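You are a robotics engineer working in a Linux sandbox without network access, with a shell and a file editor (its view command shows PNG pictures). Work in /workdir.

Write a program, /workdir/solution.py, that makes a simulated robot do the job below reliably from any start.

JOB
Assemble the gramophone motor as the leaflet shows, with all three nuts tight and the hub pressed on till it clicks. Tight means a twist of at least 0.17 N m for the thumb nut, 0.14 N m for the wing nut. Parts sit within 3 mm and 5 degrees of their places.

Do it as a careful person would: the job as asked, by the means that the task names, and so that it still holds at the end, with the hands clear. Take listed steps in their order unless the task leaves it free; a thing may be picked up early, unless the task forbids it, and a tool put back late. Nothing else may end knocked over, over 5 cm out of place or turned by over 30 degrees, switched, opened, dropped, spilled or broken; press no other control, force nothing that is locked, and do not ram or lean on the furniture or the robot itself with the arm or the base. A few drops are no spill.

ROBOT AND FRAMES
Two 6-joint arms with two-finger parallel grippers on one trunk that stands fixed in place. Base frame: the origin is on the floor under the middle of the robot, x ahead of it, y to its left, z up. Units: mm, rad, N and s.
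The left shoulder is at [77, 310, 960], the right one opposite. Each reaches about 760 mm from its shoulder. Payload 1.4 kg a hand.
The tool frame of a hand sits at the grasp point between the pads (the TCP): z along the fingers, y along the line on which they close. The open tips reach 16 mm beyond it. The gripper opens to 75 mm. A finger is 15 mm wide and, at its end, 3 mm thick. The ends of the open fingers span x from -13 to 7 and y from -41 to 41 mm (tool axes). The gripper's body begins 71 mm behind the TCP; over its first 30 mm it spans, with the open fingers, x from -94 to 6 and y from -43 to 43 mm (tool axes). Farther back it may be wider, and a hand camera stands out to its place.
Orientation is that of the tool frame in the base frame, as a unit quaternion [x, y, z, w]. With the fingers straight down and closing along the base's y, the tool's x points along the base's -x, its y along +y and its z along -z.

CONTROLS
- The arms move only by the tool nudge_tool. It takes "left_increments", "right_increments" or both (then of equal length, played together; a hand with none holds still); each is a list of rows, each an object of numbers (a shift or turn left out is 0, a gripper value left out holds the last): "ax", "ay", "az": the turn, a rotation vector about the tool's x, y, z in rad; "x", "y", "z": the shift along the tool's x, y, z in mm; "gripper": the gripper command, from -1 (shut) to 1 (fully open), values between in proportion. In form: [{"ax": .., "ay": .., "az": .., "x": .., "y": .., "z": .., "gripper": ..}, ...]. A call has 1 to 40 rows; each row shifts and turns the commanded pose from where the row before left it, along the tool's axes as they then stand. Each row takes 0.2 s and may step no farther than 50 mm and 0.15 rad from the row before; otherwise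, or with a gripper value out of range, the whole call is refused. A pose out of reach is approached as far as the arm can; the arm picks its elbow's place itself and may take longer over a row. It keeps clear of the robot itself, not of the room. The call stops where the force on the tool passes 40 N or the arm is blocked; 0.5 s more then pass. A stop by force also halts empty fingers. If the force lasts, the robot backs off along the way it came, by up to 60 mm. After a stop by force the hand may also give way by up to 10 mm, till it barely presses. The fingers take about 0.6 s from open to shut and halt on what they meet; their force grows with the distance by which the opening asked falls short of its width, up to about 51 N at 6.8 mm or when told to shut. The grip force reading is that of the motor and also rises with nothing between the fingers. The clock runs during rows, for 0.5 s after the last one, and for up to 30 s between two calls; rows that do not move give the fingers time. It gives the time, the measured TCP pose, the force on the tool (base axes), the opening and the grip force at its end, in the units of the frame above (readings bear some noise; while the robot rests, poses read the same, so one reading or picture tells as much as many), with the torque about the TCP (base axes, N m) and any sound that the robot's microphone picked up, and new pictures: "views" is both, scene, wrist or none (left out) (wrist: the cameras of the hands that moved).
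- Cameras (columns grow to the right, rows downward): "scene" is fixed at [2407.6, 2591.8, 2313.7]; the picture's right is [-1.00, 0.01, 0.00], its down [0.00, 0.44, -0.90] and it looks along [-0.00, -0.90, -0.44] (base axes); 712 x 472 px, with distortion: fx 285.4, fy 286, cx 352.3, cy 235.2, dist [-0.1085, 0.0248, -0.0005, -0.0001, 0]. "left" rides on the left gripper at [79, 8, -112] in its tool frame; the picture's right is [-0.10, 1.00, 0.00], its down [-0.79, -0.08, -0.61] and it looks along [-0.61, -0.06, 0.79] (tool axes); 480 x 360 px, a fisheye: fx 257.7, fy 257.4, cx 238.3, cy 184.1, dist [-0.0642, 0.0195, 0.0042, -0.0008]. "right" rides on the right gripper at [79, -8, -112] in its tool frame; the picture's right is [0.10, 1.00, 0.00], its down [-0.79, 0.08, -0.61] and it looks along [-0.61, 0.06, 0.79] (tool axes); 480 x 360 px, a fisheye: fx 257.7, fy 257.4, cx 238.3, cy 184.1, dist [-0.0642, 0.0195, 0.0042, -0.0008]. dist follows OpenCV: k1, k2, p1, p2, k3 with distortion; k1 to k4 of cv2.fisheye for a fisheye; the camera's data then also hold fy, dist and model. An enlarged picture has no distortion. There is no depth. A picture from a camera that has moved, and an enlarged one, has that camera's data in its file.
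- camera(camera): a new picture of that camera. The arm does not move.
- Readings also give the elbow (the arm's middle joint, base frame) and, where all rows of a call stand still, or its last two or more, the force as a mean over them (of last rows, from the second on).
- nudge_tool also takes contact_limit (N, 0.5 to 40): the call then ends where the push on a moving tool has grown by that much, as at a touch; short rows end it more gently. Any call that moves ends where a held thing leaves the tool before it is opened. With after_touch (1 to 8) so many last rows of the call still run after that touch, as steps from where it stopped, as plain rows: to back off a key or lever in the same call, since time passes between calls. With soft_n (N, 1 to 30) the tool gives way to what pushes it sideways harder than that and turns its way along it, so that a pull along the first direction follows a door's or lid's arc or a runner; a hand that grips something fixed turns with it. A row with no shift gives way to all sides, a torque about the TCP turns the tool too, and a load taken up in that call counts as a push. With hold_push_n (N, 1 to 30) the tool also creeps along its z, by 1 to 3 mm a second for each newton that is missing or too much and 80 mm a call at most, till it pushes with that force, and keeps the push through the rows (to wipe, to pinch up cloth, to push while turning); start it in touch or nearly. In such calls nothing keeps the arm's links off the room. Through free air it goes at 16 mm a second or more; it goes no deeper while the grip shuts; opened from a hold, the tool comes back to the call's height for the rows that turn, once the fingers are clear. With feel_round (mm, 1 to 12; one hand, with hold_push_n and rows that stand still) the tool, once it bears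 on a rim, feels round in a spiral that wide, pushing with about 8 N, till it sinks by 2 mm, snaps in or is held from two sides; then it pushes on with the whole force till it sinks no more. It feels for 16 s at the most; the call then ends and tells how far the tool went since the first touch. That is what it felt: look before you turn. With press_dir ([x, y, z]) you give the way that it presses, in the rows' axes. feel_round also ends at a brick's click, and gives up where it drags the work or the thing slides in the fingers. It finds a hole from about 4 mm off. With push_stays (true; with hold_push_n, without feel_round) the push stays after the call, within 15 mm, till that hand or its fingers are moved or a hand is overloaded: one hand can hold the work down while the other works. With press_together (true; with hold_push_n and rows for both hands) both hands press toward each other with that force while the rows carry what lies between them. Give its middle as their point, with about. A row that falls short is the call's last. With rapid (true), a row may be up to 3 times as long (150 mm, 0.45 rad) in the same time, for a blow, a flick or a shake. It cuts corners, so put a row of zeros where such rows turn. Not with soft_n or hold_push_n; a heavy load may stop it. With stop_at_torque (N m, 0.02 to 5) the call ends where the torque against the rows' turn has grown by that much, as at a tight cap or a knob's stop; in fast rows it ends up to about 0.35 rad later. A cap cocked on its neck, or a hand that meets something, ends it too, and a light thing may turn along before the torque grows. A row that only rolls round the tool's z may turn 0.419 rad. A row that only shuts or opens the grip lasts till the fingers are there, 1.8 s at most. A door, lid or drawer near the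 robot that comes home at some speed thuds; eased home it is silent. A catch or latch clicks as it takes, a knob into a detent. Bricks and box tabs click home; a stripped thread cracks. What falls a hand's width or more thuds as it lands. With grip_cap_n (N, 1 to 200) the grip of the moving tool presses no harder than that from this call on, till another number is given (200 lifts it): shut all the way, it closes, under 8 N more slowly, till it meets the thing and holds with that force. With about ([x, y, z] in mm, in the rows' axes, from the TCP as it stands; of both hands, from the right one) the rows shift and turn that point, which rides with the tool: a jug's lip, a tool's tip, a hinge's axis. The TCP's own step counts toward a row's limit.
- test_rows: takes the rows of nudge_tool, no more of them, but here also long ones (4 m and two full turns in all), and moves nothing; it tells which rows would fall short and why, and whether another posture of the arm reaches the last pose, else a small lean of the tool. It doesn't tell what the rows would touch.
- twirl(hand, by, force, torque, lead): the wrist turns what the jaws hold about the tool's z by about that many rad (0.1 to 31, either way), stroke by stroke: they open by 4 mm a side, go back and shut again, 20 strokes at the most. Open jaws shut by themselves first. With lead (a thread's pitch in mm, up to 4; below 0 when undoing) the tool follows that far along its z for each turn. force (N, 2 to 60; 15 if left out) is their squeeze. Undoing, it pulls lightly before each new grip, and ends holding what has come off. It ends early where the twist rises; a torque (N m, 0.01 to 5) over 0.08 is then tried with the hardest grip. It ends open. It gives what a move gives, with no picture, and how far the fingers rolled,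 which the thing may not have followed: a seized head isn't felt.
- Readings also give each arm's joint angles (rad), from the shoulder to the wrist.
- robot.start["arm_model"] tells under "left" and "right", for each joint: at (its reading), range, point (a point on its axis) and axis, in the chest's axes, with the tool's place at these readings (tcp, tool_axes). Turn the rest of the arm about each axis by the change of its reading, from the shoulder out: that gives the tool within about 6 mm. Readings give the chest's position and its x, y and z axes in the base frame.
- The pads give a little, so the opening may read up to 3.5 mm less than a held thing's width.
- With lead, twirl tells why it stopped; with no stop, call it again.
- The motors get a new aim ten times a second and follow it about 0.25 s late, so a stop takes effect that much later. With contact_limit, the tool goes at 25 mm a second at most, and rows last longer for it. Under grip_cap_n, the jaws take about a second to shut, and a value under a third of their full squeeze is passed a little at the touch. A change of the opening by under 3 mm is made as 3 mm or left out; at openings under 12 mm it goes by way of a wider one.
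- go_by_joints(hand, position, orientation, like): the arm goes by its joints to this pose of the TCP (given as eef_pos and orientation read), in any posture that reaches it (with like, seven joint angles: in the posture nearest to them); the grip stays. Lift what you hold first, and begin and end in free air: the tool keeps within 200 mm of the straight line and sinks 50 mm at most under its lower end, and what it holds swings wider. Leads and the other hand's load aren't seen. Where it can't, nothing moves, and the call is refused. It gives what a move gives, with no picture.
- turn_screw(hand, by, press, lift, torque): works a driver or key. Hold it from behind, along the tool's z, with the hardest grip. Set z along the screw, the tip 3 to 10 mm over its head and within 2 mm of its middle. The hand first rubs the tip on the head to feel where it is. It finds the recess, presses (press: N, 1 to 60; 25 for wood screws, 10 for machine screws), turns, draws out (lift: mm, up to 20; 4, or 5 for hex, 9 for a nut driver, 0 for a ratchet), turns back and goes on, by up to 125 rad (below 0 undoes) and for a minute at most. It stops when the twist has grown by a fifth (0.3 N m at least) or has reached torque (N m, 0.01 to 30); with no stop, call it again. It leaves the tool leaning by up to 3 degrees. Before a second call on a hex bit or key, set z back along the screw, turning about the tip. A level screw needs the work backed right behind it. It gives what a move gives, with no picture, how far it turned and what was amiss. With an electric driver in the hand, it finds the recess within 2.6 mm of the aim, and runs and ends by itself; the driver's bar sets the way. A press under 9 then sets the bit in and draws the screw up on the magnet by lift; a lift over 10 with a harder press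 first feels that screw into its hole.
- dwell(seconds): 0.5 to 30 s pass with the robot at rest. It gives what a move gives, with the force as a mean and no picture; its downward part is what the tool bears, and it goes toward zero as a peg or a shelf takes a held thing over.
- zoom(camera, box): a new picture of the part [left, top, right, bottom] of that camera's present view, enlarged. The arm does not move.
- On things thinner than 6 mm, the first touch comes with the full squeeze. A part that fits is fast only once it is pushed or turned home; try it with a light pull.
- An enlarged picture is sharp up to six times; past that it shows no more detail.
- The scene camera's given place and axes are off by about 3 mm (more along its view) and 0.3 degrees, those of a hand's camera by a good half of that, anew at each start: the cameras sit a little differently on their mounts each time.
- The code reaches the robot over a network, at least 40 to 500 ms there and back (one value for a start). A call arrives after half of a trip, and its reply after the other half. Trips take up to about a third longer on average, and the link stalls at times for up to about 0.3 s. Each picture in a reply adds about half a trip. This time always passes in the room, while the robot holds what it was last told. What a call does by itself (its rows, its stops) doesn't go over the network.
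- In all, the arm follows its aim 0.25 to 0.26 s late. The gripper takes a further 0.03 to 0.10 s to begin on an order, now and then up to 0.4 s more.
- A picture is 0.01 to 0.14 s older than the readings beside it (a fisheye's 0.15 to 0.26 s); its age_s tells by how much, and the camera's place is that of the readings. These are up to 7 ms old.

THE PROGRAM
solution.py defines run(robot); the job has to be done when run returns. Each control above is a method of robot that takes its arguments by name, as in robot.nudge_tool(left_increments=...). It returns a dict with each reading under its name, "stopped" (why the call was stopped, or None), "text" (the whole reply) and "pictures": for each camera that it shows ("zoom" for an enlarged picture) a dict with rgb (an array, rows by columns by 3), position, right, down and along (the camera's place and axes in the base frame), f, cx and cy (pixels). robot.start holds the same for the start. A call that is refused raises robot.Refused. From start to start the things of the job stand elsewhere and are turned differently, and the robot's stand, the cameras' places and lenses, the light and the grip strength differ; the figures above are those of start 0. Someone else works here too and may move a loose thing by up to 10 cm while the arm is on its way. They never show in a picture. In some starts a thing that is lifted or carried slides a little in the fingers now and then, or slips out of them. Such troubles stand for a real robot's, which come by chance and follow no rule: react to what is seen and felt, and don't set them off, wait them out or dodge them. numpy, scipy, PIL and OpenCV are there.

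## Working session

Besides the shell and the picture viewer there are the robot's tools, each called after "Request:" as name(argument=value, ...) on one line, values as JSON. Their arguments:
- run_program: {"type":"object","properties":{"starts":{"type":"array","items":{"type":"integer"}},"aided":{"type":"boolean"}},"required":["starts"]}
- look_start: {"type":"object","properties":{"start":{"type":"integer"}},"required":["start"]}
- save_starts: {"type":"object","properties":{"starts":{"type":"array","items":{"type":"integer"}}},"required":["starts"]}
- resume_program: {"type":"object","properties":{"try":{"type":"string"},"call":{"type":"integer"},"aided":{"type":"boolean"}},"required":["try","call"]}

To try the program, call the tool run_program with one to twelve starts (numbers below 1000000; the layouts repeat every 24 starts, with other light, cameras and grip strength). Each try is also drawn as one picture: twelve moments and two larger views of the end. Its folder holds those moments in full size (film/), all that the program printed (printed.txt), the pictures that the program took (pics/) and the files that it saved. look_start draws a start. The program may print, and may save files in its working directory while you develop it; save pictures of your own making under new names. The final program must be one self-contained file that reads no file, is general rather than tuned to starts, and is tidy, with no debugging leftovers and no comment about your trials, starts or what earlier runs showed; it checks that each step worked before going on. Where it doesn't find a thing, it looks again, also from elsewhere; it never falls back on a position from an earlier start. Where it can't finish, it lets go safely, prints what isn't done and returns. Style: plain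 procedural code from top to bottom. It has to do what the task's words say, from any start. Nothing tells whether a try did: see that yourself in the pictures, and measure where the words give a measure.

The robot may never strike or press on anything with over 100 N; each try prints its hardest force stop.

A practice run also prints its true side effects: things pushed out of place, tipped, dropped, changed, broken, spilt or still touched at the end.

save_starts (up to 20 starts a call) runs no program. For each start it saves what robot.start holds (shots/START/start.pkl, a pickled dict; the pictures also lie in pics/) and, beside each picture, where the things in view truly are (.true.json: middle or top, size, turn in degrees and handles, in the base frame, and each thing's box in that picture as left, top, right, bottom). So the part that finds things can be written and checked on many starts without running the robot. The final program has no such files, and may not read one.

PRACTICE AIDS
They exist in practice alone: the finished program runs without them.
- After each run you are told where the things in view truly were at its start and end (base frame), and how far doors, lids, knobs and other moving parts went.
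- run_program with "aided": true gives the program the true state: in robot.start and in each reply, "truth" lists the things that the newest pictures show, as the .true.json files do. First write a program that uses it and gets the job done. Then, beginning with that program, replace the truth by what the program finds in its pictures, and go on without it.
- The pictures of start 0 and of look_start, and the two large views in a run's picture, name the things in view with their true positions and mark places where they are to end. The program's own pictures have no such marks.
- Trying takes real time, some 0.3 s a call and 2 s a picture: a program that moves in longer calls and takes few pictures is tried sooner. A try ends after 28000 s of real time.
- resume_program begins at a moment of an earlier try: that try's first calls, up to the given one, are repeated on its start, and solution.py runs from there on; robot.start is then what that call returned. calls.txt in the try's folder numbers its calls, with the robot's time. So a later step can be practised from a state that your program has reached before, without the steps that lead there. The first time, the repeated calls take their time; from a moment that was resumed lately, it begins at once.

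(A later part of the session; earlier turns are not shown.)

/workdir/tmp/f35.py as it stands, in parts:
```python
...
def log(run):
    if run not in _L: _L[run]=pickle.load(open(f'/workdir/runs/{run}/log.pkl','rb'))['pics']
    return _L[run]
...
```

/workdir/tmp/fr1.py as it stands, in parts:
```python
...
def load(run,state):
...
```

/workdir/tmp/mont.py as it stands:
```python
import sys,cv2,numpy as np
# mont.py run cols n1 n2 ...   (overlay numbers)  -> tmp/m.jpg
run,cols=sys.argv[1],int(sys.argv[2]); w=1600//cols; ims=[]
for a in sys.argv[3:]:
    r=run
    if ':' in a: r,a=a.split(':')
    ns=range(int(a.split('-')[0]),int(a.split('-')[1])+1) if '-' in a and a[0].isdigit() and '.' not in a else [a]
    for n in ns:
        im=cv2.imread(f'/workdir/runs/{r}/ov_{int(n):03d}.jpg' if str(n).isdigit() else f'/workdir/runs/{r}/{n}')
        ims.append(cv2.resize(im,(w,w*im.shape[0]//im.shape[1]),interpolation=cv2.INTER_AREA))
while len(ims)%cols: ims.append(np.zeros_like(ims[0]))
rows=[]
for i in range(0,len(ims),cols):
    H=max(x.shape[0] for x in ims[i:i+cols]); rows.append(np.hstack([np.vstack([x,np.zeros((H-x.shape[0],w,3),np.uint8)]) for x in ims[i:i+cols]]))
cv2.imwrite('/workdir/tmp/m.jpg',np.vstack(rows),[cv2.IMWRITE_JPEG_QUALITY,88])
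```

```bash
cd /workdir && cat src/devhook.py; ls runs/039_start96 | grep -v ov_ | head -40; grep -n "wing" runs/039_start96/printed.txt | cut -c1-200 | head -40
```

```text
# ======== DEV HOOK ========
import pickle, time, os, sys, traceback
np.set_printoptions(precision=2, suppress=True, linewidth=200)
DEV = SimpleNamespace(calls=0, moves=[], n=0, t0=time.time(), last=None, pics=[], truth={}, origin=None, view=None, sim=0.0, result=None)
def note_truth(rep):
    tr = rep.get('truth')
    if not tr: return
    tr = tr['things'] if isinstance(tr, dict) else tr
    for t in tr:
        if t['name'] == 'motor bed': DEV.origin = np.array([t['centre'][0], t['centre'][1], 752.0])
    DEV.truth_now = tr
TRUE_NAMES = {'barrel': 'spring barrel', 'spindle': 'turntable spindle', 'brake': 'speed brake', 'left pillar': 'pillar', 'right pillar': 'pillar', 'bridge': 'motor bridge',
              'left thumb nut': 'thumb nut', 'right thumb nut': 'thumb nut', 'ratchet': 'ratchet wheel', 'hub': 'turntable hub'}
def true_text(name, T):
    if DEV.origin is None or T is None: return ''
    c = middle_of(job.things[name].solid, T)
    ts = [t for t in DEV.truth_now if t['name'] == TRUE_NAMES.get(name, name)]
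    if not ts: return 'TRUE unseen'
    t = min(ts, key=lambda t: np.linalg.norm(t['centre'] - DEV.origin - c))
    return f"TRUE {t['centre'] - DEV.origin} d {(t['centre'] - DEV.origin - c).round(0)} yaw {t['yaw']} tilt {t['tilt']}"
def pose_text(name, T=None):
    T = job.things[name].pose if T is None else T
    if T is None: return 'None'
    return f"{middle_of(job.things[name].solid, T).round(1)} head {heading(T)/DEG:.0f} tilt {angle_between(T[:3,2],UP)/DEG:.0f} " + true_text(name, T)
class Spy:
    def __init__(s, r): s.r = r; s.start = r.start; s.Refused = r.Refused; DEV.truth_now = []; note_truth(r.start)
    def __getattr__(s, name):
        def f(**k):
            DEV.calls += 1; t = time.time(); rep = getattr(s.r, name)(**k); DEV.last = rep; DEV.sim += time.time() - t; note_truth(rep)
            if name not in ('zoom', 'camera', 'test_rows'):
                DEV.moves.append(dict(call=DEV.calls, name=name, args=k, rep={a: b for a, b in rep.items() if a not in ('pictures', 'truth')}))
                if rep.get('stopped'): say('STOPPED', rep['stopped'])
                if rep.get('heard'): say('HEARD', rep['heard'])
            return rep
        return f
def say(*a):
    print(f"[{DEV.calls} t={job.reading['clock']:.0f} r={time.time()-DEV.t0:.0f}/{DEV.sim:.0f}]", *a, flush=True)
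def overlay(view, items, text='', k=2, blockers=(), marks=()):
    k = 1 if view.rgb.shape[1] > 1000 else k
    im = cv2.resize((255 * (view.rgb[:, :, ::-1] / 255.) ** 0.75).astype(np.uint8), None, fx=k, fy=k, interpolation=cv2.INTER_CUBIC)
    for i, (m, T) in enumerate(items):
        e = outline(view, m, T, [o for j, o in enumerate(items) if j != i] + list(blockers), spacing=4)
        if not len(e): continue
        for p, w in zip(in_picture(view, e, T)[0], matches(view, e, T, 1.3)[2]):
            cv2.circle(im, tuple(np.round(((p + 0.5) * k - 0.5) * 8).astype(int)), 9, (0, 255, 0) if w > 0.3 else (255, 0, 255), -1, cv2.LINE_AA, 3)
    for i, p in enumerate(marks): cv2.circle(im, tuple(np.round(project(view, p) * k).astype(int)), 14, (0, 255, 255), 1, cv2.LINE_AA)
    im = np.ascontiguousarray(im[::-1, ::-1]); DEV.n += 1
    cv2.putText(im, f'{DEV.n} c{DEV.calls} {text}', (5, 32), 0, 1.1, (0, 0, 255), 2)
    cv2.imwrite(f'ov_{DEV.n:03d}.jpg', im, [cv2.IMWRITE_JPEG_QUALITY, 80]); DEV.pics[-1]['ov'] = DEV.n; return DEV.n
def mm_deg(x): return np.asarray(x) * [1, 1, 1, 1 / DEG, 1 / DEG, 1 / DEG]
_note_sight = note_sight
def note_sight(view, f, rounds=1):
    n = overlay(view, [(assembly(), f.pose)], 'bed')
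    _note_sight(view, f, rounds)
    h, q, cam, piv, w = job.sights[-1]
    say(f'ov{n} sight {h} score {f.score:.2f} off', mm_deg(untwist(f.pose, f.pivot)).round(1), 'resid', mm_deg(untwist(true_camera(h, q, estimate(h)) @ inv(cam), piv)).round(1))
_hand_view = hand_view
def hand_view(hand, picture, rgb, f, centre):
    v = DEV.view = _hand_view(hand, picture, rgb, f, centre)
    DEV.pics.append(dict(call=DEV.calls, hand=hand, wide=rgb.shape[1] > 1000, f=f, centre=centre, camera=v.camera, tool=v.tool, joints=v.joints, gap=gap_of(hand),
                         poses={n: (t.pose, t.fixed) for n, t in job.things.items()}, held=job.held and dict(vars(job.held)), truth=DEV.truth_now))
    return v
def checkpoint(tag):
    job.dev_calls, job.dev_origin = DEV.calls, DEV.origin
    pickle.dump({k: v for k, v in vars(job).items() if k not in ('robot', 'reading')}, open(f'state_{DEV.calls:04d}_{tag.replace(" ", "_")}.pkl', 'wb'))
    say('checkpoint', tag); dump()
def restore(robot, blob):
    import base64, zlib
    vars(job).update(pickle.loads(zlib.decompress(base64.b64decode(blob)))); job.robot = robot; DEV.calls = job.dev_calls; DEV.origin = job.dev_origin
    job.reading = robot.start; job.clicked = getattr(job, 'clicked', False)
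    fresh = {**make_parts(), **make_stands()}
    for n, t in fresh.items():
        t.pose, t.fixed = job.things[n].pose, job.things[n].fixed
        if hasattr(t, 'load'): t.load = job.things[n].load
    job.things.update(fresh); job.things['bed'].solid = make_bed()
def dump():
    pickle.dump(dict(moves=DEV.moves, pics=DEV.pics), open('log.pkl', 'wb'))
def slack(h): return (aim_for(h, tool_pose(h)) - job.aims[h])[2, 3]
def F(h): return np.array(job.reading[h+'_ft_force'])
def wrapfn(name, after):
    g = globals()
    if name not in g: return
    f = g[name]
    def w(*a, **k):
        r = f(*a, **k); after(r, *a, **k); return r
    g[name] = w
def _after_steer(r, h, goal, drop=0.0, **k):
    say(f'    steer drop {drop:.1f} miss', mm_deg(miss_of(h, goal)).round(1), f'z {tool_pose(h)[2,3]:.1f} slack {slack(h):.1f} Fz {F(h)[2]}')
wrapfn('steer', _after_steer)
_fit = fit
def fit(views, m, T, *a, **k):
    r = _fit(views, m, T, *a, **k); DEV.fit = (views[0], m, k.get('prior') if k.get('prior') is not None else T, r, k.get('blockers', ())); return r
_tfit = thorough_fit
def thorough_fit(views, m, T, *a, **k):
    r = _tfit(views, m, T, *a, **k); DEV.fit = (views[0], m, k.get('prior') if k.get('prior') is not None else T, r, k.get('blockers', ())); return r
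def score_at(v, m, T, bl=()):
    e = outline_in_phase(v, m, T, bl)
    return (matches(v, e, T, 1.3)[2] @ e[:, CREASE]) / (e[:, CREASE].sum() + 10) if len(e) else 0
def lag_weight(h):
    q = reading_joints(h); th = job.things[job.held.name]; p = middle_of(th.solid, job.held.pose)
    z = np.array([apply(forward(h, q + dq), p)[2] for dq in np.vstack([np.zeros(6), 1e-5 * np.eye(6)])]); g = (z[1:] - z[0]) / 1e-5 / STIFFNESS
    lag = backward(h, job.aims[h]) - q; w = 1 / np.array([3, 8, 8, 8, 4, 4]) ** 2
    return (g * w) @ lag / ((g * w) @ g)
def _after_travel(r, h, goal, *a, **k):
    say('  travel', h, 'miss', mm_deg(miss_of(h, goal)).round(1), 'gap', gap_of(h), f'weight {lag_weight(h):.1f}' if job.held else '')
wrapfn('travel', _after_travel)
def _after_take(r, name, mv):
    say('  took', name, r, 'gap', gap_of(mv.hand), 'grip force', job.reading[mv.hand + '_gripper_force'])
wrapfn('take', _after_take)
def _show(tag):
    def after(res, *a, **k):
        v, m, T, r, bl = DEV.fit; names = [x for x in a if isinstance(x, str)]
        n = overlay(v, [(m, r.pose)], tag + ' ' + ' '.join(names), blockers=bl)
        say(f'  ov{n}', tag, *names, f'score {r.score:.2f}/{r.total:.0f} moved', mm_deg(untwist(r.pose @ inv(T), r.pivot)).round(1), pose_text(names[1]) if tag == 'refit' else '')
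    return after
for _n in ('refit', 'bed_offset'): wrapfn(_n, _show(_n))
_refit_held = refit_held
def refit_held(*a, **k):
    before = job.held.pose; res = _refit_held(*a, **k); m = job.things[job.held.name].solid; v = in_tool_frame(DEV.view)
    n = overlay(v, [(m, job.held.pose)], 'held ' + job.held.name)
    say(f'  ov{n} held', job.held.name, res, f'score {score_at(v, m, job.held.pose):.2f} moved', mm_deg(untwist(job.held.pose @ inv(before), np.array([0, 0, 10.]))).round(1), 'gap', gap_of(job.held.hand), pose_text(job.held.name, DEV.view.tool @ job.held.pose))
    return res
_recognise = recognise
def recognise(*a, **k):
    DEV.result = _recognise(*a, **k); return DEV.result
def _after_identify(res, hand, names, spot, *a, **k):
    r = DEV.result
    n = overlay(DEV.view, [(job.things[r.name].solid, r.pose)] if r else [], f'id {r and r.name} {r and round(r.merit, 2)}')
    say(f'  ov{n} identify', hand, names if len(names) < 3 else len(names), spot, '->', res is not None, f'({r.name} merit {r.merit:.2f} score {r.score:.2f} {pose_text(r.name, r.pose)})' if r else '')
wrapfn('identify', _after_identify)
def _after_spots(res, view, on_plates):
    n = overlay(view, [(t.solid, t.pose) for k, t in job.things.items() if t.pose is not None and k not in ('board', 'unexplored')], 'spots', marks=res[:12])
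    say(f'ov{n} spots', [tuple(map(int, p[:2])) for p in res[:12]])
wrapfn('odd_spots', _after_spots)
def _after_stand(res, name):
    v, m, T, r, bl = DEV.fit
    say(f'ov{overlay(v, [(m, r.pose)], name)} stand', name, res, f'score {r.score:.2f}', pose_text(name))
wrapfn('find_stand', _after_stand)
def _after_height(res, hand, name):
    th = job.things[name]; place = DEV.bed @ th.pose; bl = blockers_of(name)
    say(f'  ov{overlay(DEV.view, [(th.solid, place)], "height " + name, blockers=bl)} HEIGHT', name, res and round(res, 1), f'score {score_at(DEV.view, th.solid, place, bl):.2f}', pose_text(name))
wrapfn('height_on_post', _after_height)
wrapfn('bed_offset', lambda r, *a, **k: setattr(DEV, 'bed', r))
def _after_plan(mv, name):
    if mv is None: return say('PLAN', name, 'NONE', pose_text(name))
    lean = lambda T: round(np.degrees(np.arctan2(-(T @ mv.grip)[2, 0], -(T @ mv.grip)[2, 2])))
    say('PLAN', name, mv.hand, f'cost {mv.cost:.1f} leans', lean(mv.start), lean(mv.goal), 'from', middle_of(job.things[name].solid, mv.start), 'to', 'SEAT' if mv.rest is None else pose_text(name, mv.rest).split('TRUE')[0])
wrapfn('plan_move', _after_plan)
wrapfn('plan_turning', lambda p, name: say('TURN', name, p.hand, f'reach {p.reach/DEG:.0f}'))
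def _after_swing(res, plan, end, step, gap, **k):
    h = plan.hand; goal = swung_to(plan, plan.angle)
    say(f'    swing to {end/DEG:.0f} at {plan.angle/DEG:.0f} gap {gap:.1f}/{gap_of(h)} grip {job.reading[h+"_gripper_force"]} stop {res} miss', mm_deg(miss_of(h, goal)).round(1), 'Tz', job.reading[h + '_wrist_torque'][2], 'Fz', F(h)[2], 'lead', plan.lead.round(1))
wrapfn('swing', _after_swing)
wrapfn('wiggle', lambda r, h, *a: say(f'    wiggled z {tool_pose(h)[2,3]:.1f} slack {slack(h):.1f}'))
wrapfn('lower', lambda r, *a: say(f'  lowered, height {r:.1f}'))
wrapfn('touch_down', lambda r, *a: say('  touch_down', r, 'goal', a[0][:3,3]))
wrapfn('press_home', lambda r: say('  pressed', job.clicked, F(job.held.hand)))
wrapfn('after_slip', lambda r, name, mv: say('AFTER SLIP', name, r))
def before(name, fn):
    g = globals()
    if name not in g: return
    f = g[name]
    def w(*a, **k):
        fn(*a, **k); return f(*a, **k)
    g[name] = w
before('find_again', lambda name, point: say('FIND', name, point))
before('drag', lambda name, *a: say('RAKE', name, pose_text(name)))
wrapfn('plan_drag', lambda p, name: say('  drag plan', p and (p.hand, p.way, p.cost, p.tool[:3, 2], p.tool[:3, 0])))
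wrapfn('drag', lambda r, name: say('  dragged', pose_text(name)))
before('lay_aside', lambda *a: say('ASIDE', job.held.name))
wrapfn('survey', lambda r: checkpoint('survey'))
wrapfn('calibrate', lambda r, h: checkpoint('cal_' + h))
wrapfn('fit_part', lambda r, name: checkpoint(name))
_run, _begin, _survey, _fit_part = run, begin, survey, fit_part
def run(robot):
    try:
        _run(Spy(robot))
    except Exception:
        traceback.print_exc(file=sys.stdout)
    finally:
        dump()
def begin(robot):
    restore(robot, STATE) if 'STATE' in globals() else _begin(robot)
def survey():
    if 'unexplored' in job.things: _survey()
def fit_part(name):
    if job.things[name].fixed: return
    try:
        _fit_part(name)
    except Stuck as e:
        if name not in ('pawl', 'ratchet', 'wing nut', 'left thumb nut', 'right thumb nut'): raise
        print('SKIPPED', name, e)
        if job.held is not None: lay_aside()
    if name == globals().get('LAST'): raise Stuck('dev stop')
calls.txt
film.png
log.pkl
printed.txt
solution.py
state_0019_cal_left.pkl
state_0042_cal_right.pkl
state_0077_survey.pkl
state_0098_barrel.pkl
state_0120_spindle.pkl
state_0142_second_wheel.pkl
state_0163_governor.pkl
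state_0184_brake.pkl
state_0205_left_pillar.pkl
state_0225_right_pillar.pkl
state_0248_bridge.pkl
state_0301_left_thumb_nut.pkl
state_0354_right_thumb_nut.pkl
state_0415_pawl.pkl
state_0437_ratchet.pkl
state_0774_hub.pkl
46:[50 t=85 r=405/184]   ov25 identify right 6 [-144.   62.    0.] -> True (wing nut merit 0.31 score 0.37 [-131.5   71.9    8.1] head -9 tilt 90 TRUE [-125.   69.    8.] d [ 6. -3. -0.] yaw -109.0 ti
48:[53 t=124 r=607/223]   ov26 identify left 6 [-131.49   71.91    8.06] -> True (wing nut merit 0.37 score 0.47 [-127.6   70.4    7.8] head 67 tilt 89 TRUE [-125.   69.    8.] d [ 3. -1.  0.] yaw -10
245:[273 t=584 r=2166/1208]     swing to 104 at 104 gap 32.4/32.3 grip 0.0 stop False miss [ 0.8  0.8  1.4 -0.2  0.  -0. ] Tz -0.01 Fz -0.5 lead [-0.2 -0.2 -1.1]
246:[274 t=587 r=2192/1234]     swing to -104 at -104 gap 20.2/21.9 grip 14.4 stop False miss [-0.4 -1.3  2.3 -0.2 -0.1 -0.1] Tz 0.06 Fz -0.3 lead [ 0.1  0.1 -0.6]
247:[275 t=591 r=2202/1244]     swing to 104 at 104 gap 32.4/31.8 grip 0.0 stop False miss [ 0.8 -0.7  0.1 -0.  -0.1 -0. ] Tz -0.04 Fz -1.3 lead [ 0.1  0.1 -0.6]
248:[276 t=595 r=2227/1269]     swing to -104 at -104 gap 20.2/23.0 grip 19.5 stop False miss [-0.5 -0.2 -0.4 -0.1  0.3 -0.2] Tz 0.1 Fz 0.6 lead [ 0.5 -0.1 -0.5]
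249:[277 t=598 r=2236/1278]     swing to 104 at 104 gap 32.4/33.0 grip 0.1 stop False miss [ 0.9  1.  -0.6 -0.1  0.  -0. ] Tz 0.0 Fz -0.1 lead [ 0.5 -0.1 -0.5]
250:[278 t=603 r=2263/1305]     swing to -104 at -104 gap 20.2/21.9 grip 11.5 stop False miss [-0.4 -1.2  1.8 -0.1 -0.2 -0.1] Tz 0.1 Fz 0.2 lead [ 0.8  0.2 -0.8]
251:[279 t=606 r=2270/1312]     swing to 104 at 103 gap 32.4/31.8 grip 0.0 stop False miss [ 1.3 -0.   0.3 -0.2  0.  -0. ] Tz -0.06 Fz -0.9 lead [ 0.8  0.2 -0.8]
252:[280 t=610 r=2289/1331]     swing to -104 at -104 gap 20.2/23.0 grip 19.5 stop False miss [ 0.5 -0.5  0.6  0.2 -0.1 -0.1] Tz 0.01 Fz 0.4 lead [ 1.3  0.2 -0.7]
253:[281 t=613 r=2299/1341]     swing to 104 at 104 gap 32.4/33.0 grip 0.0 stop False miss [ 0.5  0.8 -0.2 -0.1  0.  -0. ] Tz -0.03 Fz 0.1 lead [ 1.3  0.2 -0.7]
254:[282 t=617 r=2325/1366]     swing to -104 at -104 gap 20.2/22.1 grip 11.2 stop False miss [-0.8 -2.2  1.3 -0.  -0.3 -0.1] Tz 0.05 Fz -0.2 lead [ 1.5  0.5 -0.7]
255:[283 t=620 r=2332/1373]     swing to 104 at 104 gap 32.4/31.8 grip 0.1 stop False miss [-1.1 -1.6  0.6 -0.1 -0.  -0. ] Tz -0.04 Fz 1.3 lead [ 1.5  0.5 -0.7]
256:[284 t=625 r=2354/1396]     swing to -104 at -104 gap 20.2/22.9 grip 20.0 stop False miss [ 0.9  0.1  1.6  0.  -0.2 -0.1] Tz 0.07 Fz -0.8 lead [ 1.1 -0.1 -0.5]
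257:[285 t=628 r=2361/1403]     swing to 104 at 104 gap 32.4/33.0 grip 0.0 stop False miss [ 0.3 -0.2 -0.1  0.1  0.4  0.1] Tz -0.04 Fz 0.5 lead [ 1.1 -0.1 -0.5]
258:[286 t=632 r=2388/1429]     swing to -104 at -104 gap 20.2/22.1 grip 9.3 stop False miss [-0.7 -1.5  1.2 -0.   0.1 -0.1] Tz 0.06 Fz -0.2 lead [ 1.2 -0.2 -0.5]
259:[287 t=635 r=2400/1442]     swing to 104 at 104 gap 32.4/32.0 grip 0.2 stop False miss [ 0.3 -1.2 -0.1 -0.1 -0.  -0. ] Tz -0.07 Fz -0.5 lead [ 1.2 -0.2 -0.5]
260:[288 t=639 r=2427/1468]     swing to -104 at -104 gap 20.2/23.0 grip 20.1 stop False miss [-0.  -1.1  1.4  0.2 -0.1 -0.1] Tz 0.08 Fz 0.3 lead [ 1.4 -0.7 -0.6]
261:[289 t=642 r=2435/1476]     swing to 104 at 104 gap 32.4/33.0 grip 0.0 stop False miss [-0.3 -0.5 -0.2 -0.1  0.3  0. ] Tz 0.0 Fz -0.5 lead [ 1.4 -0.7 -0.6]
262:[290 t=646 r=2461/1503]     swing to -104 at -104 gap 20.2/22.1 grip 11.6 stop False miss [-0.8 -0.6  1.6 -0.2  0.4 -0.2] Tz 0.06 Fz 1.4 lead [ 1.3 -0.9 -0.6]
263:[291 t=650 r=2476/1517]     swing to 104 at 104 gap 32.4/31.8 grip 0.0 stop False miss [1.  0.7 0.2 0.1 0.3 0. ] Tz -0.03 Fz 0.2 lead [ 1.3 -0.9 -0.6]
264:[292 t=654 r=2502/1544]     swing to -104 at -104 gap 20.2/22.9 grip 19.5 stop False miss [-0.3 -0.9  1.8 -0.1 -0.1 -0.1] Tz 0.06 Fz -0.3 lead [ 1.7 -0.6 -0.6]
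265:[293 t=657 r=2516/1557]     swing to 104 at 104 gap 32.4/33.0 grip 0.1 stop False miss [ 1.5  0.2  0.4 -0.2  0.1 -0. ] Tz -0.08 Fz 0.2 lead [ 1.7 -0.6 -0.6]
267:[294 t=661 r=2540/1581]     swing to -104 at -50 gap 20.2/21.8 grip 12.8 stop True miss [-0.3  2.8  3.1  0.5 -0.  -0. ] Tz -0.06 Fz -0.7 lead [ 2.3 -0.5 -0.4]
268:[295 t=663 r=2546/1588]     swing to 34 at 34 gap 32.4/32.6 grip 0.1 stop False miss [-1.1  1.   0.5  0.1 -0.4  0. ] Tz -0.04 Fz 0.5 lead [ 2.3 -0.5 -0.4]
270:[296 t=665 r=2559/1600]     swing to -35 at 29 gap 0.0/21.6 grip 50.8 stop True miss [-1.2 -0.   1.7 -0.1 -0.1 -0. ] Tz 0.14 Fz 0.8 lead [ 1.9 -0.1 -0.2]
294:[326 t=710 r=2670/1702]     swing to 104 at 104 gap 32.4/32.5 grip 0.0 stop False miss [-0.2  0.8  0.4  0.   0.3 -0. ] Tz -0.05 Fz -0.3 lead [-0.1  0.4 -0.9]
295:[327 t=714 r=2689/1720]     swing to -104 at -104 gap 20.2/23.0 grip 19.2 stop False miss [ 1.7 -1.7  1.1 -0.1 -0.2 -0.1] Tz 0.09 Fz -0.2 lead [-0.2  0.7 -0.8]
296:[328 t=717 r=2694/1725]     swing to 104 at 104 gap 32.4/33.1 grip 0.1 stop False miss [ 0.6  0.8  0.3  0.  -0.1 -0.1] Tz -0.05 Fz -1.8 lead [-0.2  0.7 -0.8]
297:[329 t=720 r=2715/1746]     swing to -104 at -103 gap 20.2/22.1 grip 9.9 stop False miss [ 1.2 -2.2  1.4  0.1 -0.2 -0.1] Tz 0.08 Fz 0.7 lead [ 0.1  1.  -0.7]
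298:[330 t=723 r=2722/1753]     swing to 104 at 104 gap 32.4/32.0 grip 0.1 stop False miss [-0.4 -0.7  1.1  0.1  0.1 -0. ] Tz -0.03 Fz -0.7 lead [ 0.1  1.  -0.7]
299:[331 t=728 r=2743/1774]     swing to -104 at -103 gap 20.2/23.0 grip 19.4 stop False miss [ 1.5 -1.7  1.3 -0.2 -0.  -0.2] Tz 0.07 Fz -0.5 lead [-0.1  0.8 -0.2]
300:[332 t=731 r=2750/1781]     swing to 104 at 104 gap 32.4/33.0 grip 0.2 stop False miss [-0.8 -0.   1.  -0.   0.1 -0. ] Tz -0.06 Fz 0.7 lead [-0.1  0.8 -0.2]
301:[333 t=735 r=2772/1804]     swing to -104 at -103 gap 20.2/21.9 grip 11.4 stop False miss [ 2.  -2.   2.2 -0.  -0.  -0.2] Tz 0.06 Fz -0.5 lead [-0.4  0.8  0.1]
302:[334 t=738 r=2780/1811]     swing to 104 at 104 gap 32.4/31.8 grip 0.1 stop False miss [-0.9  0.2  0.5 -0.1  0.2 -0. ] Tz -0.04 Fz -0.1 lead [-0.4  0.8  0.1]
303:[335 t=742 r=2800/1831]     swing to -104 at -104 gap 20.2/23.0 grip 20.1 stop False miss [ 2.  -2.1  2.1  0.4 -0.4 -0.1] Tz 0.06 Fz -0.7 lead [-0.7  0.9  0.3]
304:[336 t=746 r=2805/1837]     swing to 104 at 104 gap 32.4/33.0 grip 0.0 stop False miss [-0.4  0.2  0.9 -0.1  0.1 -0. ] Tz -0.03 Fz -0.2 lead [-0.7  0.9  0.3]
305:[337 t=749 r=2830/1861]     swing to -104 at -104 gap 20.2/22.1 grip 10.5 stop False miss [ 0.9 -2.2  1.7  0.  -0.2 -0.1] Tz 0.08 Fz 1.8 lead [-0.9  0.9  0.7]
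306:[338 t=752 r=2838/1869]     swing to 104 at 104 gap 32.4/32.0 grip 0.0 stop False miss [ 0.3 -0.2  0.7  0.2 -0.1 -0.1] Tz -0.04 Fz -0.5 lead [-0.9  0.9  0.7]
307:[339 t=757 r=2861/1892]     swing to -104 at -104 gap 20.2/23.0 grip 19.9 stop False miss [ 1.4 -1.6  1.2  0.3 -0.2 -0.1] Tz 0.12 Fz 0.6 lead [-0.7  0.9  1. ]
```

```bash
cd /workdir && tmp/f 039_start96 437 560 200 | grep -v swing | head -90
```

```text
[437 t=1019] ov143 HEIGHT ratchet 0.0 score 0.44 [0.1 49.2 90. ] head -62 tilt 0 TRUE [0. 50. 90.] d [-0. 1. -0.] yaw -143.0 tilt 0
[437 t=1019] checkpoint ratchet
[437 t=1019] PLAN wing nut left cost 5.5 leans 34 -55 from [-127.61 70.44 8.33] to SEAT
[438 t=1053] travel left miss [-7.9 1.5 -0.7 -0.6 -0.4 2.1] gap 61.4 
[439 t=1053] ov144 identify left ['wing nut'] [-127.61 70.44 8.33] -> True (wing nut merit 0.50 score 0.61 [-124.8 70.6 7.2] head 80 tilt 92 TRUE [-125. 71. 8.] d [-0. 0. 1.] yaw -109.0 tilt 90)
[441 t=1058] ov145 refit left wing nut score 0.58/505 moved [1. 1.5 0.1 0.4 1.7 -0.9] [-123.8 72.1 7.3] head -107 tilt 91 TRUE [-125. 71. 8.] d [-1. -1. 1.] yaw -109.0 tilt 90
[442 t=1060] steer drop 0.0 miss [0.5 0.9 -0.1 0.1 0.6 0.3] z 21.0 slack 2.3 Fz 2.3
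[443 t=1061] steer drop 2.5 miss [-0.8 0.9 0. 0.2 0.2 0. ] z 20.9 slack 10.8 Fz 1.5
[445 t=1065] took wing nut True gap 40.6 grip force 51.4
[446 t=1070] travel left miss [-4.2 4.5 -1.5 -0.1 -0.4 1.6] gap 40.6 weight 0.2
[447 t=1070] ov146 held wing nut True score 0.58 moved [1. -0.1 0.5 -0.5 0.1 0.3] gap 40.6 [5.1 45.2 131.6] head 43 tilt 0 TRUE [6. 45. 132.] d [1. -0. 0.] yaw 132.0 tilt 1
[448 t=1070] ov147 bed_offset left score 0.67/583 moved [-1.4 -0.1 1.9 -0.2 0.2 -0.1] 
[449 t=1073] steer drop 0.0 miss [-1.1 2.3 -1.6 -0.2 0.1 0.5] z 138.9 slack 1.7 Fz -0.5
[450 t=1073] ov148 bed_offset left score 0.72/585 moved [0.7 0.8 0.1 -0. 0. 0.1] 
[451 t=1075] steer drop 6.0 miss [0.9 0.6 6.2 -0.4 0.1 0.6] z 133.1 slack 1.7 Fz 1.2
[452 t=1076] steer drop 2.1 miss [0. -0. 1.9 -0.1 0.1 -0.1] z 131.2 slack 1.9 Fz 0.0
[453 t=1078] steer drop 5.8 miss [0.6 0.7 5.8 -0.2 -0.1 0.1] z 125.4 slack 10.6 Fz 1.3
[453 t=1078] touch_down True goal [-11.84 42.1 117.43]
[454 t=1078] ov149 held wing nut True score 0.55 moved [0. 0.1 0. -0. -0.1 0. ] gap 40.6 [-1.1 49.6 114.4] head 45 tilt 0 TRUE [-1. 49. 116.] d [0. -1. 2.] yaw 134.0 tilt 1
[455 t=1078] ov150 bed_offset left score 0.72/454 moved [-0.2 -0.1 -0.7 -0. 0.1 -0.1] 
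[455 t=1078] lowered, height 0.4
[459 t=1083] ov151 bed_offset left score 0.68/931 moved [-1.3 0.6 1.1 -0.2 0.2 -0.1] 
[460 t=1083] ov152 HEIGHT wing nut None score 0.07 [-0.2 49.4 103.1] head 42 tilt 0 TRUE [10. 29. 104.] d [10. -20. 1.] yaw -165.0 tilt 77
[460 t=1083] FIND wing nut [0. 50. 94.]
[461 t=1090] travel left miss [-13.3 6.2 1.9 -0.2 1.2 1.5] gap 74.7 
[462 t=1090] ov153 stand bridge rest True score 0.63 [6.7 269.8 5. ] head 0 tilt 0 TRUE [10. 268. 5.] d [3. -2. 0.] yaw -90.0 tilt 0
[463 t=1093] travel left miss [-1.7 3.3 -3.6 -0.1 0.2 1.2] gap 74.7 
[464 t=1093] ov154 identify left ['wing nut'] [0. 50. 94.] -> False (wing nut merit -0.08 score 0.26 [3.8 39.7 106. ] head -150 tilt 18 TRUE [10. 29. 104.] d [6. -11. -2.] yaw -165.0 tilt 77)
[465 t=1100] travel left miss [-0.1 3. 0.7 -0.2 -0.5 0.7] gap 74.7 
[466 t=1100] ov155 spots [(84, -76), (154, 140), (204, 184), (-48, 120), (64, 116), (-46, -130), (192, 206), (-16, 194)]
[467 t=1100] ov156 identify left ['wing nut'] [84. -76. 0.] -> False (wing nut merit 0.00 score 0.22 [79.1 -65.4 6.8] head 166 tilt 121 TRUE [10. 29. 104.] d [-69. 94. 97.] yaw -165.0 tilt 77)
[468 t=1100] ov157 identify left ['wing nut'] [154. 140. 0.] -> False (wing nut merit 0.11 score 0.22 [133.4 122.4 20. ] head 178 tilt 54 TRUE [10. 29. 104.] d [-123. -93. 84.] yaw -165.0 tilt 77)
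[469 t=1100] ov158 identify left ['wing nut'] [204. 184. 0.] -> False 
[470 t=1100] ov159 identify left ['wing nut'] [-48. 120. 0.] -> False (wing nut merit 0.10 score 0.23 [-49. 111.3 20.4] head -36 tilt 83 TRUE [10. 29. 104.] d [59. -82. 84.] yaw -165.0 tilt 77)
[471 t=1100] ov160 identify left ['wing nut'] [64. 116. 0.] -> False (wing nut merit 0.10 score 0.15 [39.5 110.3 22.3] head -172 tilt 122 TRUE [10. 29. 104.] d [-30. -81. 82.] yaw -165.0 tilt 77)
[472 t=1100] ov161 identify left ['wing nut'] [-46. -130. 0.] -> False (wing nut merit -0.84 score 0.30 [-47.8 -82.5 34. ] head 24 tilt 103 TRUE [10. 29. 104.] d [58. 111. 70.] yaw -165.0 tilt 77)
[473 t=1100] ov162 identify left ['wing nut'] [192. 206. 0.] -> False 
[474 t=1100] ov163 identify left ['wing nut'] [-16. 194. 0.] -> False (wing nut merit -0.07 score 0.21 [-16.8 182. 18.1] head -8 tilt 81 TRUE [10. 29. 104.] d [27. -153. 86.] yaw -165.0 tilt 77)
[475 t=1142] travel left miss [-0.4 0.2 0.4 -0.5 -0.5 0.6] gap 74.7 
[476 t=1142] ov164 spots [(-48, 118), (-12, 188), (62, 116), (92, 110)]
[477 t=1142] ov165 identify left ['wing nut'] [-48. 118. 0.] -> False (wing nut merit 0.09 score 0.21 [-63.7 111.2 16.7] head 180 tilt 143 TRUE [10. 29. 104.] d [74. -82. 87.] yaw -165.0 tilt 77)
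[478 t=1142] ov166 identify left ['wing nut'] [-12. 188. 0.] -> False (wing nut merit 0.08 score 0.13 [-14.9 181.2 16.2] head 77 tilt 57 TRUE [10. 29. 104.] d [25. -152. 88.] yaw -165.0 tilt 77)
[479 t=1142] ov167 identify left ['wing nut'] [62. 116. 0.] -> False (wing nut merit -0.70 score 0.22 [15.5 128.7 20.5] head -98 tilt 102 TRUE [10. 29. 104.] d [-5. -100. 84.] yaw -165.0 tilt 77)
[480 t=1158] travel left miss [-1.4 2.6 -0.9 0.2 0.3 0.6] gap 74.7 
[481 t=1158] ov168 spots [(-50, 114), (54, 112), (-48, -132), (-14, 188), (62, 90)]
[482 t=1158] ov169 identify left ['wing nut'] [-48. -132. 0.] -> False 
[483 t=1158] ov170 identify left ['wing nut'] [62. 90. 0.] -> False (wing nut merit 0.06 score 0.55 [32.6 109.2 24.4] head -30 tilt 0 TRUE [10. 29. 104.] d [-23. -80. 80.] yaw -165.0 tilt 77)
[485 t=1173] travel right miss [-2.2 0.1 -0.8 -0.1 0.1 0.1] gap 74.7 
[486 t=1173] ov171 spots [(-48, -118), (0, -158), (-50, 128), (-20, 188), (20, -118)]
[487 t=1173] ov172 identify right ['wing nut'] [-48. -118. 0.] -> False (wing nut merit 0.04 score 0.27 [-51.5 -108.2 19.2] head -96 tilt 69 TRUE [10. 29. 104.] d [62. 137. 85.] yaw -165.0 tilt 77)
[488 t=1173] ov173 identify right ['wing nut'] [0. -158. 0.] -> False 
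[489 t=1185] travel right miss [0.2 -0.3 -1.3 -0.2 0.1 0.1] gap 74.7 
[490 t=1185] ov174 spots [(0, -162), (36, -150), (-46, -124), (-48, 122)]
[491 t=1185] ov175 identify right ['wing nut'] [0. -162. 0.] -> False 
[492 t=1185] ov176 identify right ['wing nut'] [36. -150. 0.] -> False 
[493 t=1197] travel right miss [1.1 -0.9 1.6 0.4 -0.5 -0.1] gap 74.7 
[494 t=1197] ov177 spots [(2, -160), (-48, -122), (-48, 124), (42, -128)]
[495 t=1197] ov178 identify right ['wing nut'] [42. -128. 0.] -> False 
[497 t=1207] travel left miss [-0.4 2.6 -1.7 0.1 0.1 0.3] gap 74.7 
[498 t=1207] ov179 spots [(56, -154), (54, 114), (154, 136), (196, 206), (48, 84), (-52, -138), (132, -152)]
[499 t=1207] ov180 identify left ['wing nut'] [56. -154. 0.] -> False 
[500 t=1207] ov181 identify left ['wing nut'] [154. 136. 0.] -> False (wing nut merit 0.07 score 0.15 [135.9 114.2 15.2] head -37 tilt 59 TRUE [10. 29. 104.] d [-126. -85. 89.] yaw -165.0 tilt 77)
[501 t=1207] ov182 identify left ['wing nut'] [196. 206. 0.] -> False 
[502 t=1207] ov183 identify left ['wing nut'] [48. 84. 0.] -> False 
[503 t=1207] ov184 identify left ['wing nut'] [132. -152. 0.] -> False 
[505 t=1238] travel right miss [-0.2 -1.3 -1.4 -0.2 0.3 0.1] gap 74.7 
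[506 t=1238] ov185 spots [(54, -114), (-54, 134), (54, 140)]
[507 t=1238] ov186 identify right ['wing nut'] [54. -114. 0.] -> False 
[509 t=1250] travel left miss [-0.8 0.1 -0.7 0. 0.1 0.4] gap 74.7 
[510 t=1250] ov187 spots [(-52, 116), (-16, 190), (-136, 396)]
[511 t=1250] ov188 identify left ['wing nut'] [-136. 396. 0.] -> False 
[512 t=1257] travel left miss [0.2 -0.2 0.1 -0.2 0.1 0.3] gap 74.7 
[513 t=1257] ov189 spots [(-54, 112), (54, 100), (-22, 94), (54, 42), (-22, 190)]
[514 t=1257] ov190 identify left ['wing nut'] [54. 100. 0.] -> True (wing nut merit 0.19 score 0.24 [30.5 131.9 28.6] head -16 tilt 59 TRUE [10. 29. 104.] d [-21. -103. 75.] yaw -165.0 tilt 77)
[515 t=1257] ov191 identify left ['wing nut'] [-22. 94. 0.] -> False 
[516 t=1257] ov192 identify left ['wing nut'] [54. 42. 0.] -> False 
[517 t=1272] travel left miss [-1.4 0.3 0. -0. 0. -0. ] gap 74.7 
[518 t=1272] ov193 identify left ['wing nut'] [30.54 131.89 28.56] -> False (wing nut merit -0.00 score 0.23 [46.2 103.3 24.6] head 45 tilt 110 TRUE [10. 29. 104.] d [-36. -74. 79.] yaw -165.0 tilt 77
[519 t=1278] travel left miss [1.1 0.4 3.8 -0.1 -0.5 -0.4] gap 74.7 
[520 t=1278] ov194 spots [(56, 102), (22, 194), (24, 84), (156, 128), (190, 46), (44, 188), (164, 392), (202, 212)]
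[521 t=1278] ov195 identify left ['wing nut'] [22. 194. 0.] -> False 
[522 t=1278] ov196 identify left ['wing nut'] [24. 84. 0.] -> False (wing nut merit -0.12 score 0.12 [16.1 129.6 26.5] head 177 tilt 53 TRUE [10. 29. 104.] d [-6. -101. 78.] yaw -165.0 tilt 77)
[523 t=1278] ov197 identify left ['wing nut'] [44. 188. 0.] -> False 
[524 t=1278] ov198 identify left ['wing nut'] [164. 392. 0.] -> False 
[526 t=1304] travel right miss [1.2 -0.7 -1. -0.4 0.2 -0.2] gap 74.7 
[527 t=1304] ov199 spots [(-6, -150)]
[528 t=1307] travel right miss [0.7 -0.4 -2. 0.3 0.2 -0.3] gap 74.7 
[529 t=1307] ov200 spots [(52, -110), (-54, -110)]
[530 t=1307] ov201 identify right ['wing nut'] [52. -110. 0.] -> False (wing nut merit -0.32 score 0.22 [21. -150.8 11.3] head 89 tilt 27 TRUE [10. 29. 104.] d [-11. 180. 93.] yaw -165.0 tilt 77)
[531 t=1307] ov202 identify right ['wing nut'] [-54. -110. 0.] -> True (wing nut merit 0.23 score 0.23 [-58.1 -95.3 12. ] head 0 tilt 0 TRUE [10. 29. 104.] d [68. 124. 92.] yaw -165.0 tilt 77)
```

```bash
cd /workdir && python3 tmp/mont.py 039_start96 3 146 149-153 && python3 - <<'E'
import pickle,numpy as np
L=pickle.load(open('runs/039_start96/log.pkl','rb'))
for m in L['moves']:
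    if 451<=m['call']<=458:
        a=m['args']; rows=a.get('left_increments')
        print(m['call'],len(rows),[round(sum(r[k] for r in rows),2) for k in 'xyz'],rows[0].get('gripper'),m['rep']['left_eef_pos'],m['rep']['left_finger_gap'],m['rep']['left_ft_force'],m['rep'].get('heard'))
E
```

```text
451 2 [-4.61, -2.37, 3.56] None [443.0, -5.8, 891.6] 40.6 [-0.2, 0.8, 1.2] None
452 1 [-1.38, -0.11, 1.77] None [443.9, -5.3, 889.6] 40.6 [-0.8, 5.8, 0.0] None
453 6 [-12.68, -2.89, 6.97] None [443.3, -6.1, 883.8] 40.6 [-0.2, 2.2, 1.3] None
456 2 [7.11, 8.34, -5.36] None [446.2, -10.0, 884.9] 40.6 [-0.7, 2.0, 0.3] None
457 1 [0.0, 0.0, 0.0] 0.3546666666666667 [446.6, -11.3, 884.7] 50.7 [-0.4, -1.0, -0.1] None
458 6 [-0.77, 7.19, -48.27] None [417.0, -38.2, 913.9] 50.7 [-0.4, 2.8, -0.1] None
```

View /workdir/tmp/m.jpg

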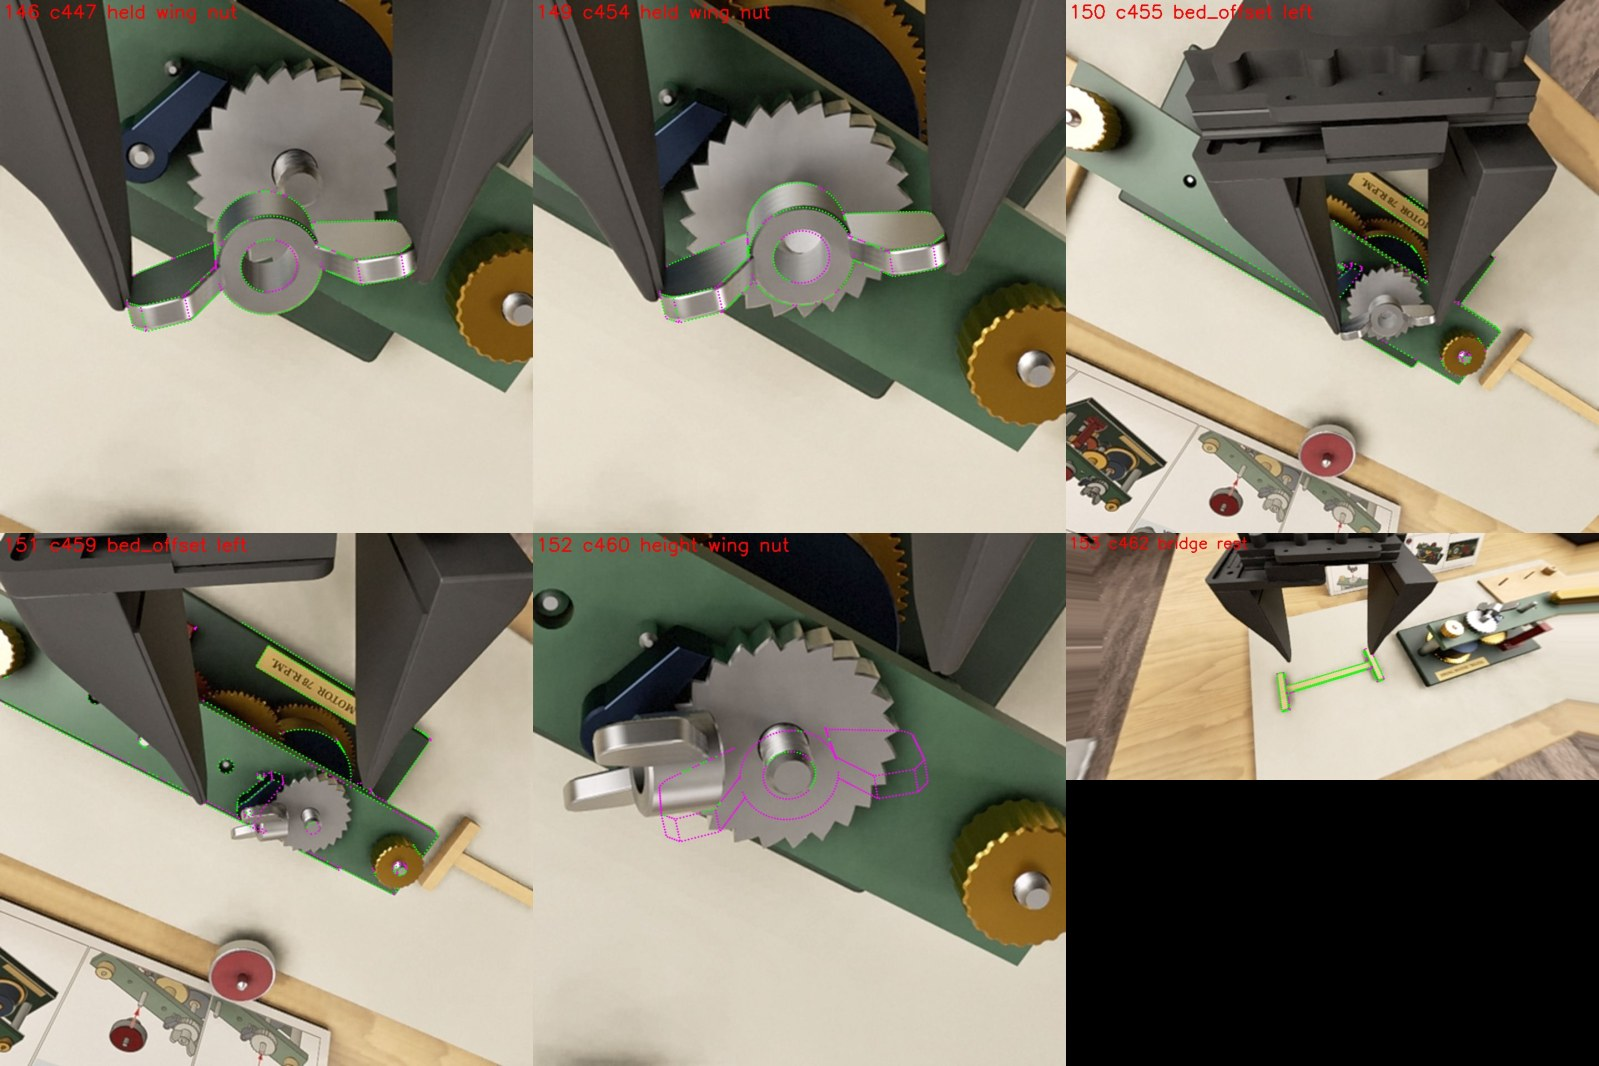

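```bash
cd /workdir && python3 tmp/wn.py 038 039 2>&1 | cut -c1-200 | head -60; grep -n "checkpoint" runs/039_start107/printed.txt | cut -c1-80
```

```text
038 72 [l-55] err[0.6,-1.3,2.7] ON7.8/23 HNone=(8,-18,2t12)
038 76 [l65] err[0.2,-0.5,-0.4] ON7.7/14 H8.5=(0,0,8t0)
038 77 [r-40] [r-40] err[-0.1,0.,,1.2] ON6.2/8 H8.4=(0,0,8t0)
038 78 [l-45] err[-0.4,-0.2,1.2] x8.1/14 (-1,-1,12t1) ON7.7/11 H7.4=(0,0,8t0)
038 79 [r-45] err[-0.1,0.,,0.5] ON7.3/7 H8.9=(0,0,8t0)
038 80 [l-45] [l-45] err[-0.2,-0.5,1.3] ON7.2/10 H8.1=(0,0,8t0)
038 81 [l-45] [l-45] err[-0.7,-1.4,2.3] ON6.3/7 H8.6=(0,0,8t0)
038 82 [l-45] err[0.3,-0.8,1.1] x8.8/14 (-1,-2,12t0) x10.0/14 (-1,-2,12t0) ON7.5/6 H8.5=(0,0,8t0)
038 83 [l60] err[0.2,0.2,-1.1] x8.2/21 (0,0,10t3) x12.3/13 (6,-5,12t2) x10.9/8 (0,-3,12t2) x10.7/9 (-2,1,12t2) x10.4/11 (-3,2,12t2) x10.1/11 (-3,3,12t2) x10.2/13 (-4,1,12t2) x10.2/12 (-2,0,12t2) ON0.8
038 84 [l-45] err[0.2,0.2,0.7] ON7.2/7 H8.1=(0,0,8t0)
038 86 [l-45] [l-45] err[-0.2,-0.6,2.,] ON6.8/10 H8.1=(0,0,8t0)
038 93 [r-50] err[-1.7,0.1,5.2] ON5.0/5 H0.9=(-4,2,10t8)
039 10 [r-50] err[-0.4,0.4,1.7] ON6.3/9 (0,0,8t0) H7.1=(0,0,8t0)
039 10 [l-45] [l-45] err[0.9,-0.5,1.4] x8.4/19 (-1,-2,12t1) ON7.6/17 (0,0,8t0) H8.1=(0,0,8t0)
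039 10 [l60] [l65] err[1.8,-1.6,0.6] x10.2/14 (3,-2,12t1) x10.9/14 (-3,3,12t2) ON7.1/22 (0,0,8t0) H8.7=(0,0,8t0)
039 11 [l-50] [l-50] err[0.5,-0.3,0.2] x10.2/10 (2,-1,12t1) ON7.5/7 (0,0,8t0) H5.5=(0,0,8t0)
039 11 [l-45] [l-45] err[0.1,0.1,1.4] ON7.0/8 (0,0,8t0) H8.0=(0,0,8t0)
039 11 [l60] [l60] err[-0.8,-0.1,0.2] ON7.7/23 (0,0,8t0) H8.8=(0,0,8t0)
039 11 [l-45] err[0.3,-0.3,0.3] ON7.9/8 (0,0,8t0) H7.5=(0,0,8t0)
039 11 [l-45] [l-45] err[-1.2,-0.3,3.5] ON7.6/8 (-2,-1,12t2) HNone=(-4,-1,10t11) [r20] err[-2.,-0.8,1.4] ON7.9/7 (0,0,8t0) H8.0=(0,0,8t0)
039 96 [l-55] err[-0.4,-0.1,1.9] ON8.0/11 (-1,-1,12t1) HNone=(10,-21,-0t77)
039 97 
039 98 [l50] [r-40] err[-0.2,0.6,0.4] ON7.4/7 (0,0,8t0) H7.8=(0,0,8t0)
039 99 [l-45] err[-0.1,-0.6,1.4] ON6.5/9 (0,0,8t0) H8.0=(0,0,8t0)
17:[19 t=30 r=71/63] checkpoint cal_left
38:[42 t=78 r=190/156] checkpoint cal_right
78:[84 t=432 r=1749/612] checkpoint survey
106:[112 t=489 r=1888/736] checkpoint barrel
137:[146 t=542 r=2048/891] checkpoint spindle
160:[171 t=580 r=2142/978] checkpoint second wheel
189:[202 t=627 r=2269/1100] checkpoint governor
217:[232 t=671 r=2395/1222] checkpoint brake
253:[270 t=726 r=2591/1414] checkpoint left pillar
281:[300 t=773 r=2744/1562] checkpoint right pillar
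304:[327 t=815 r=2841/1656] checkpoint bridge
359:[385 t=954 r=3422/2226] checkpoint left thumb nut
411:[441 t=1090 r=3965/2757] checkpoint right thumb nut
1171:[1166 t=3984 r=11112/7541] checkpoint ratchet
1272:[1266 t=4236 r=11975/8326] checkpoint wing nut
1301:[1297 t=4290 r=12168/8510] checkpoint hub
```

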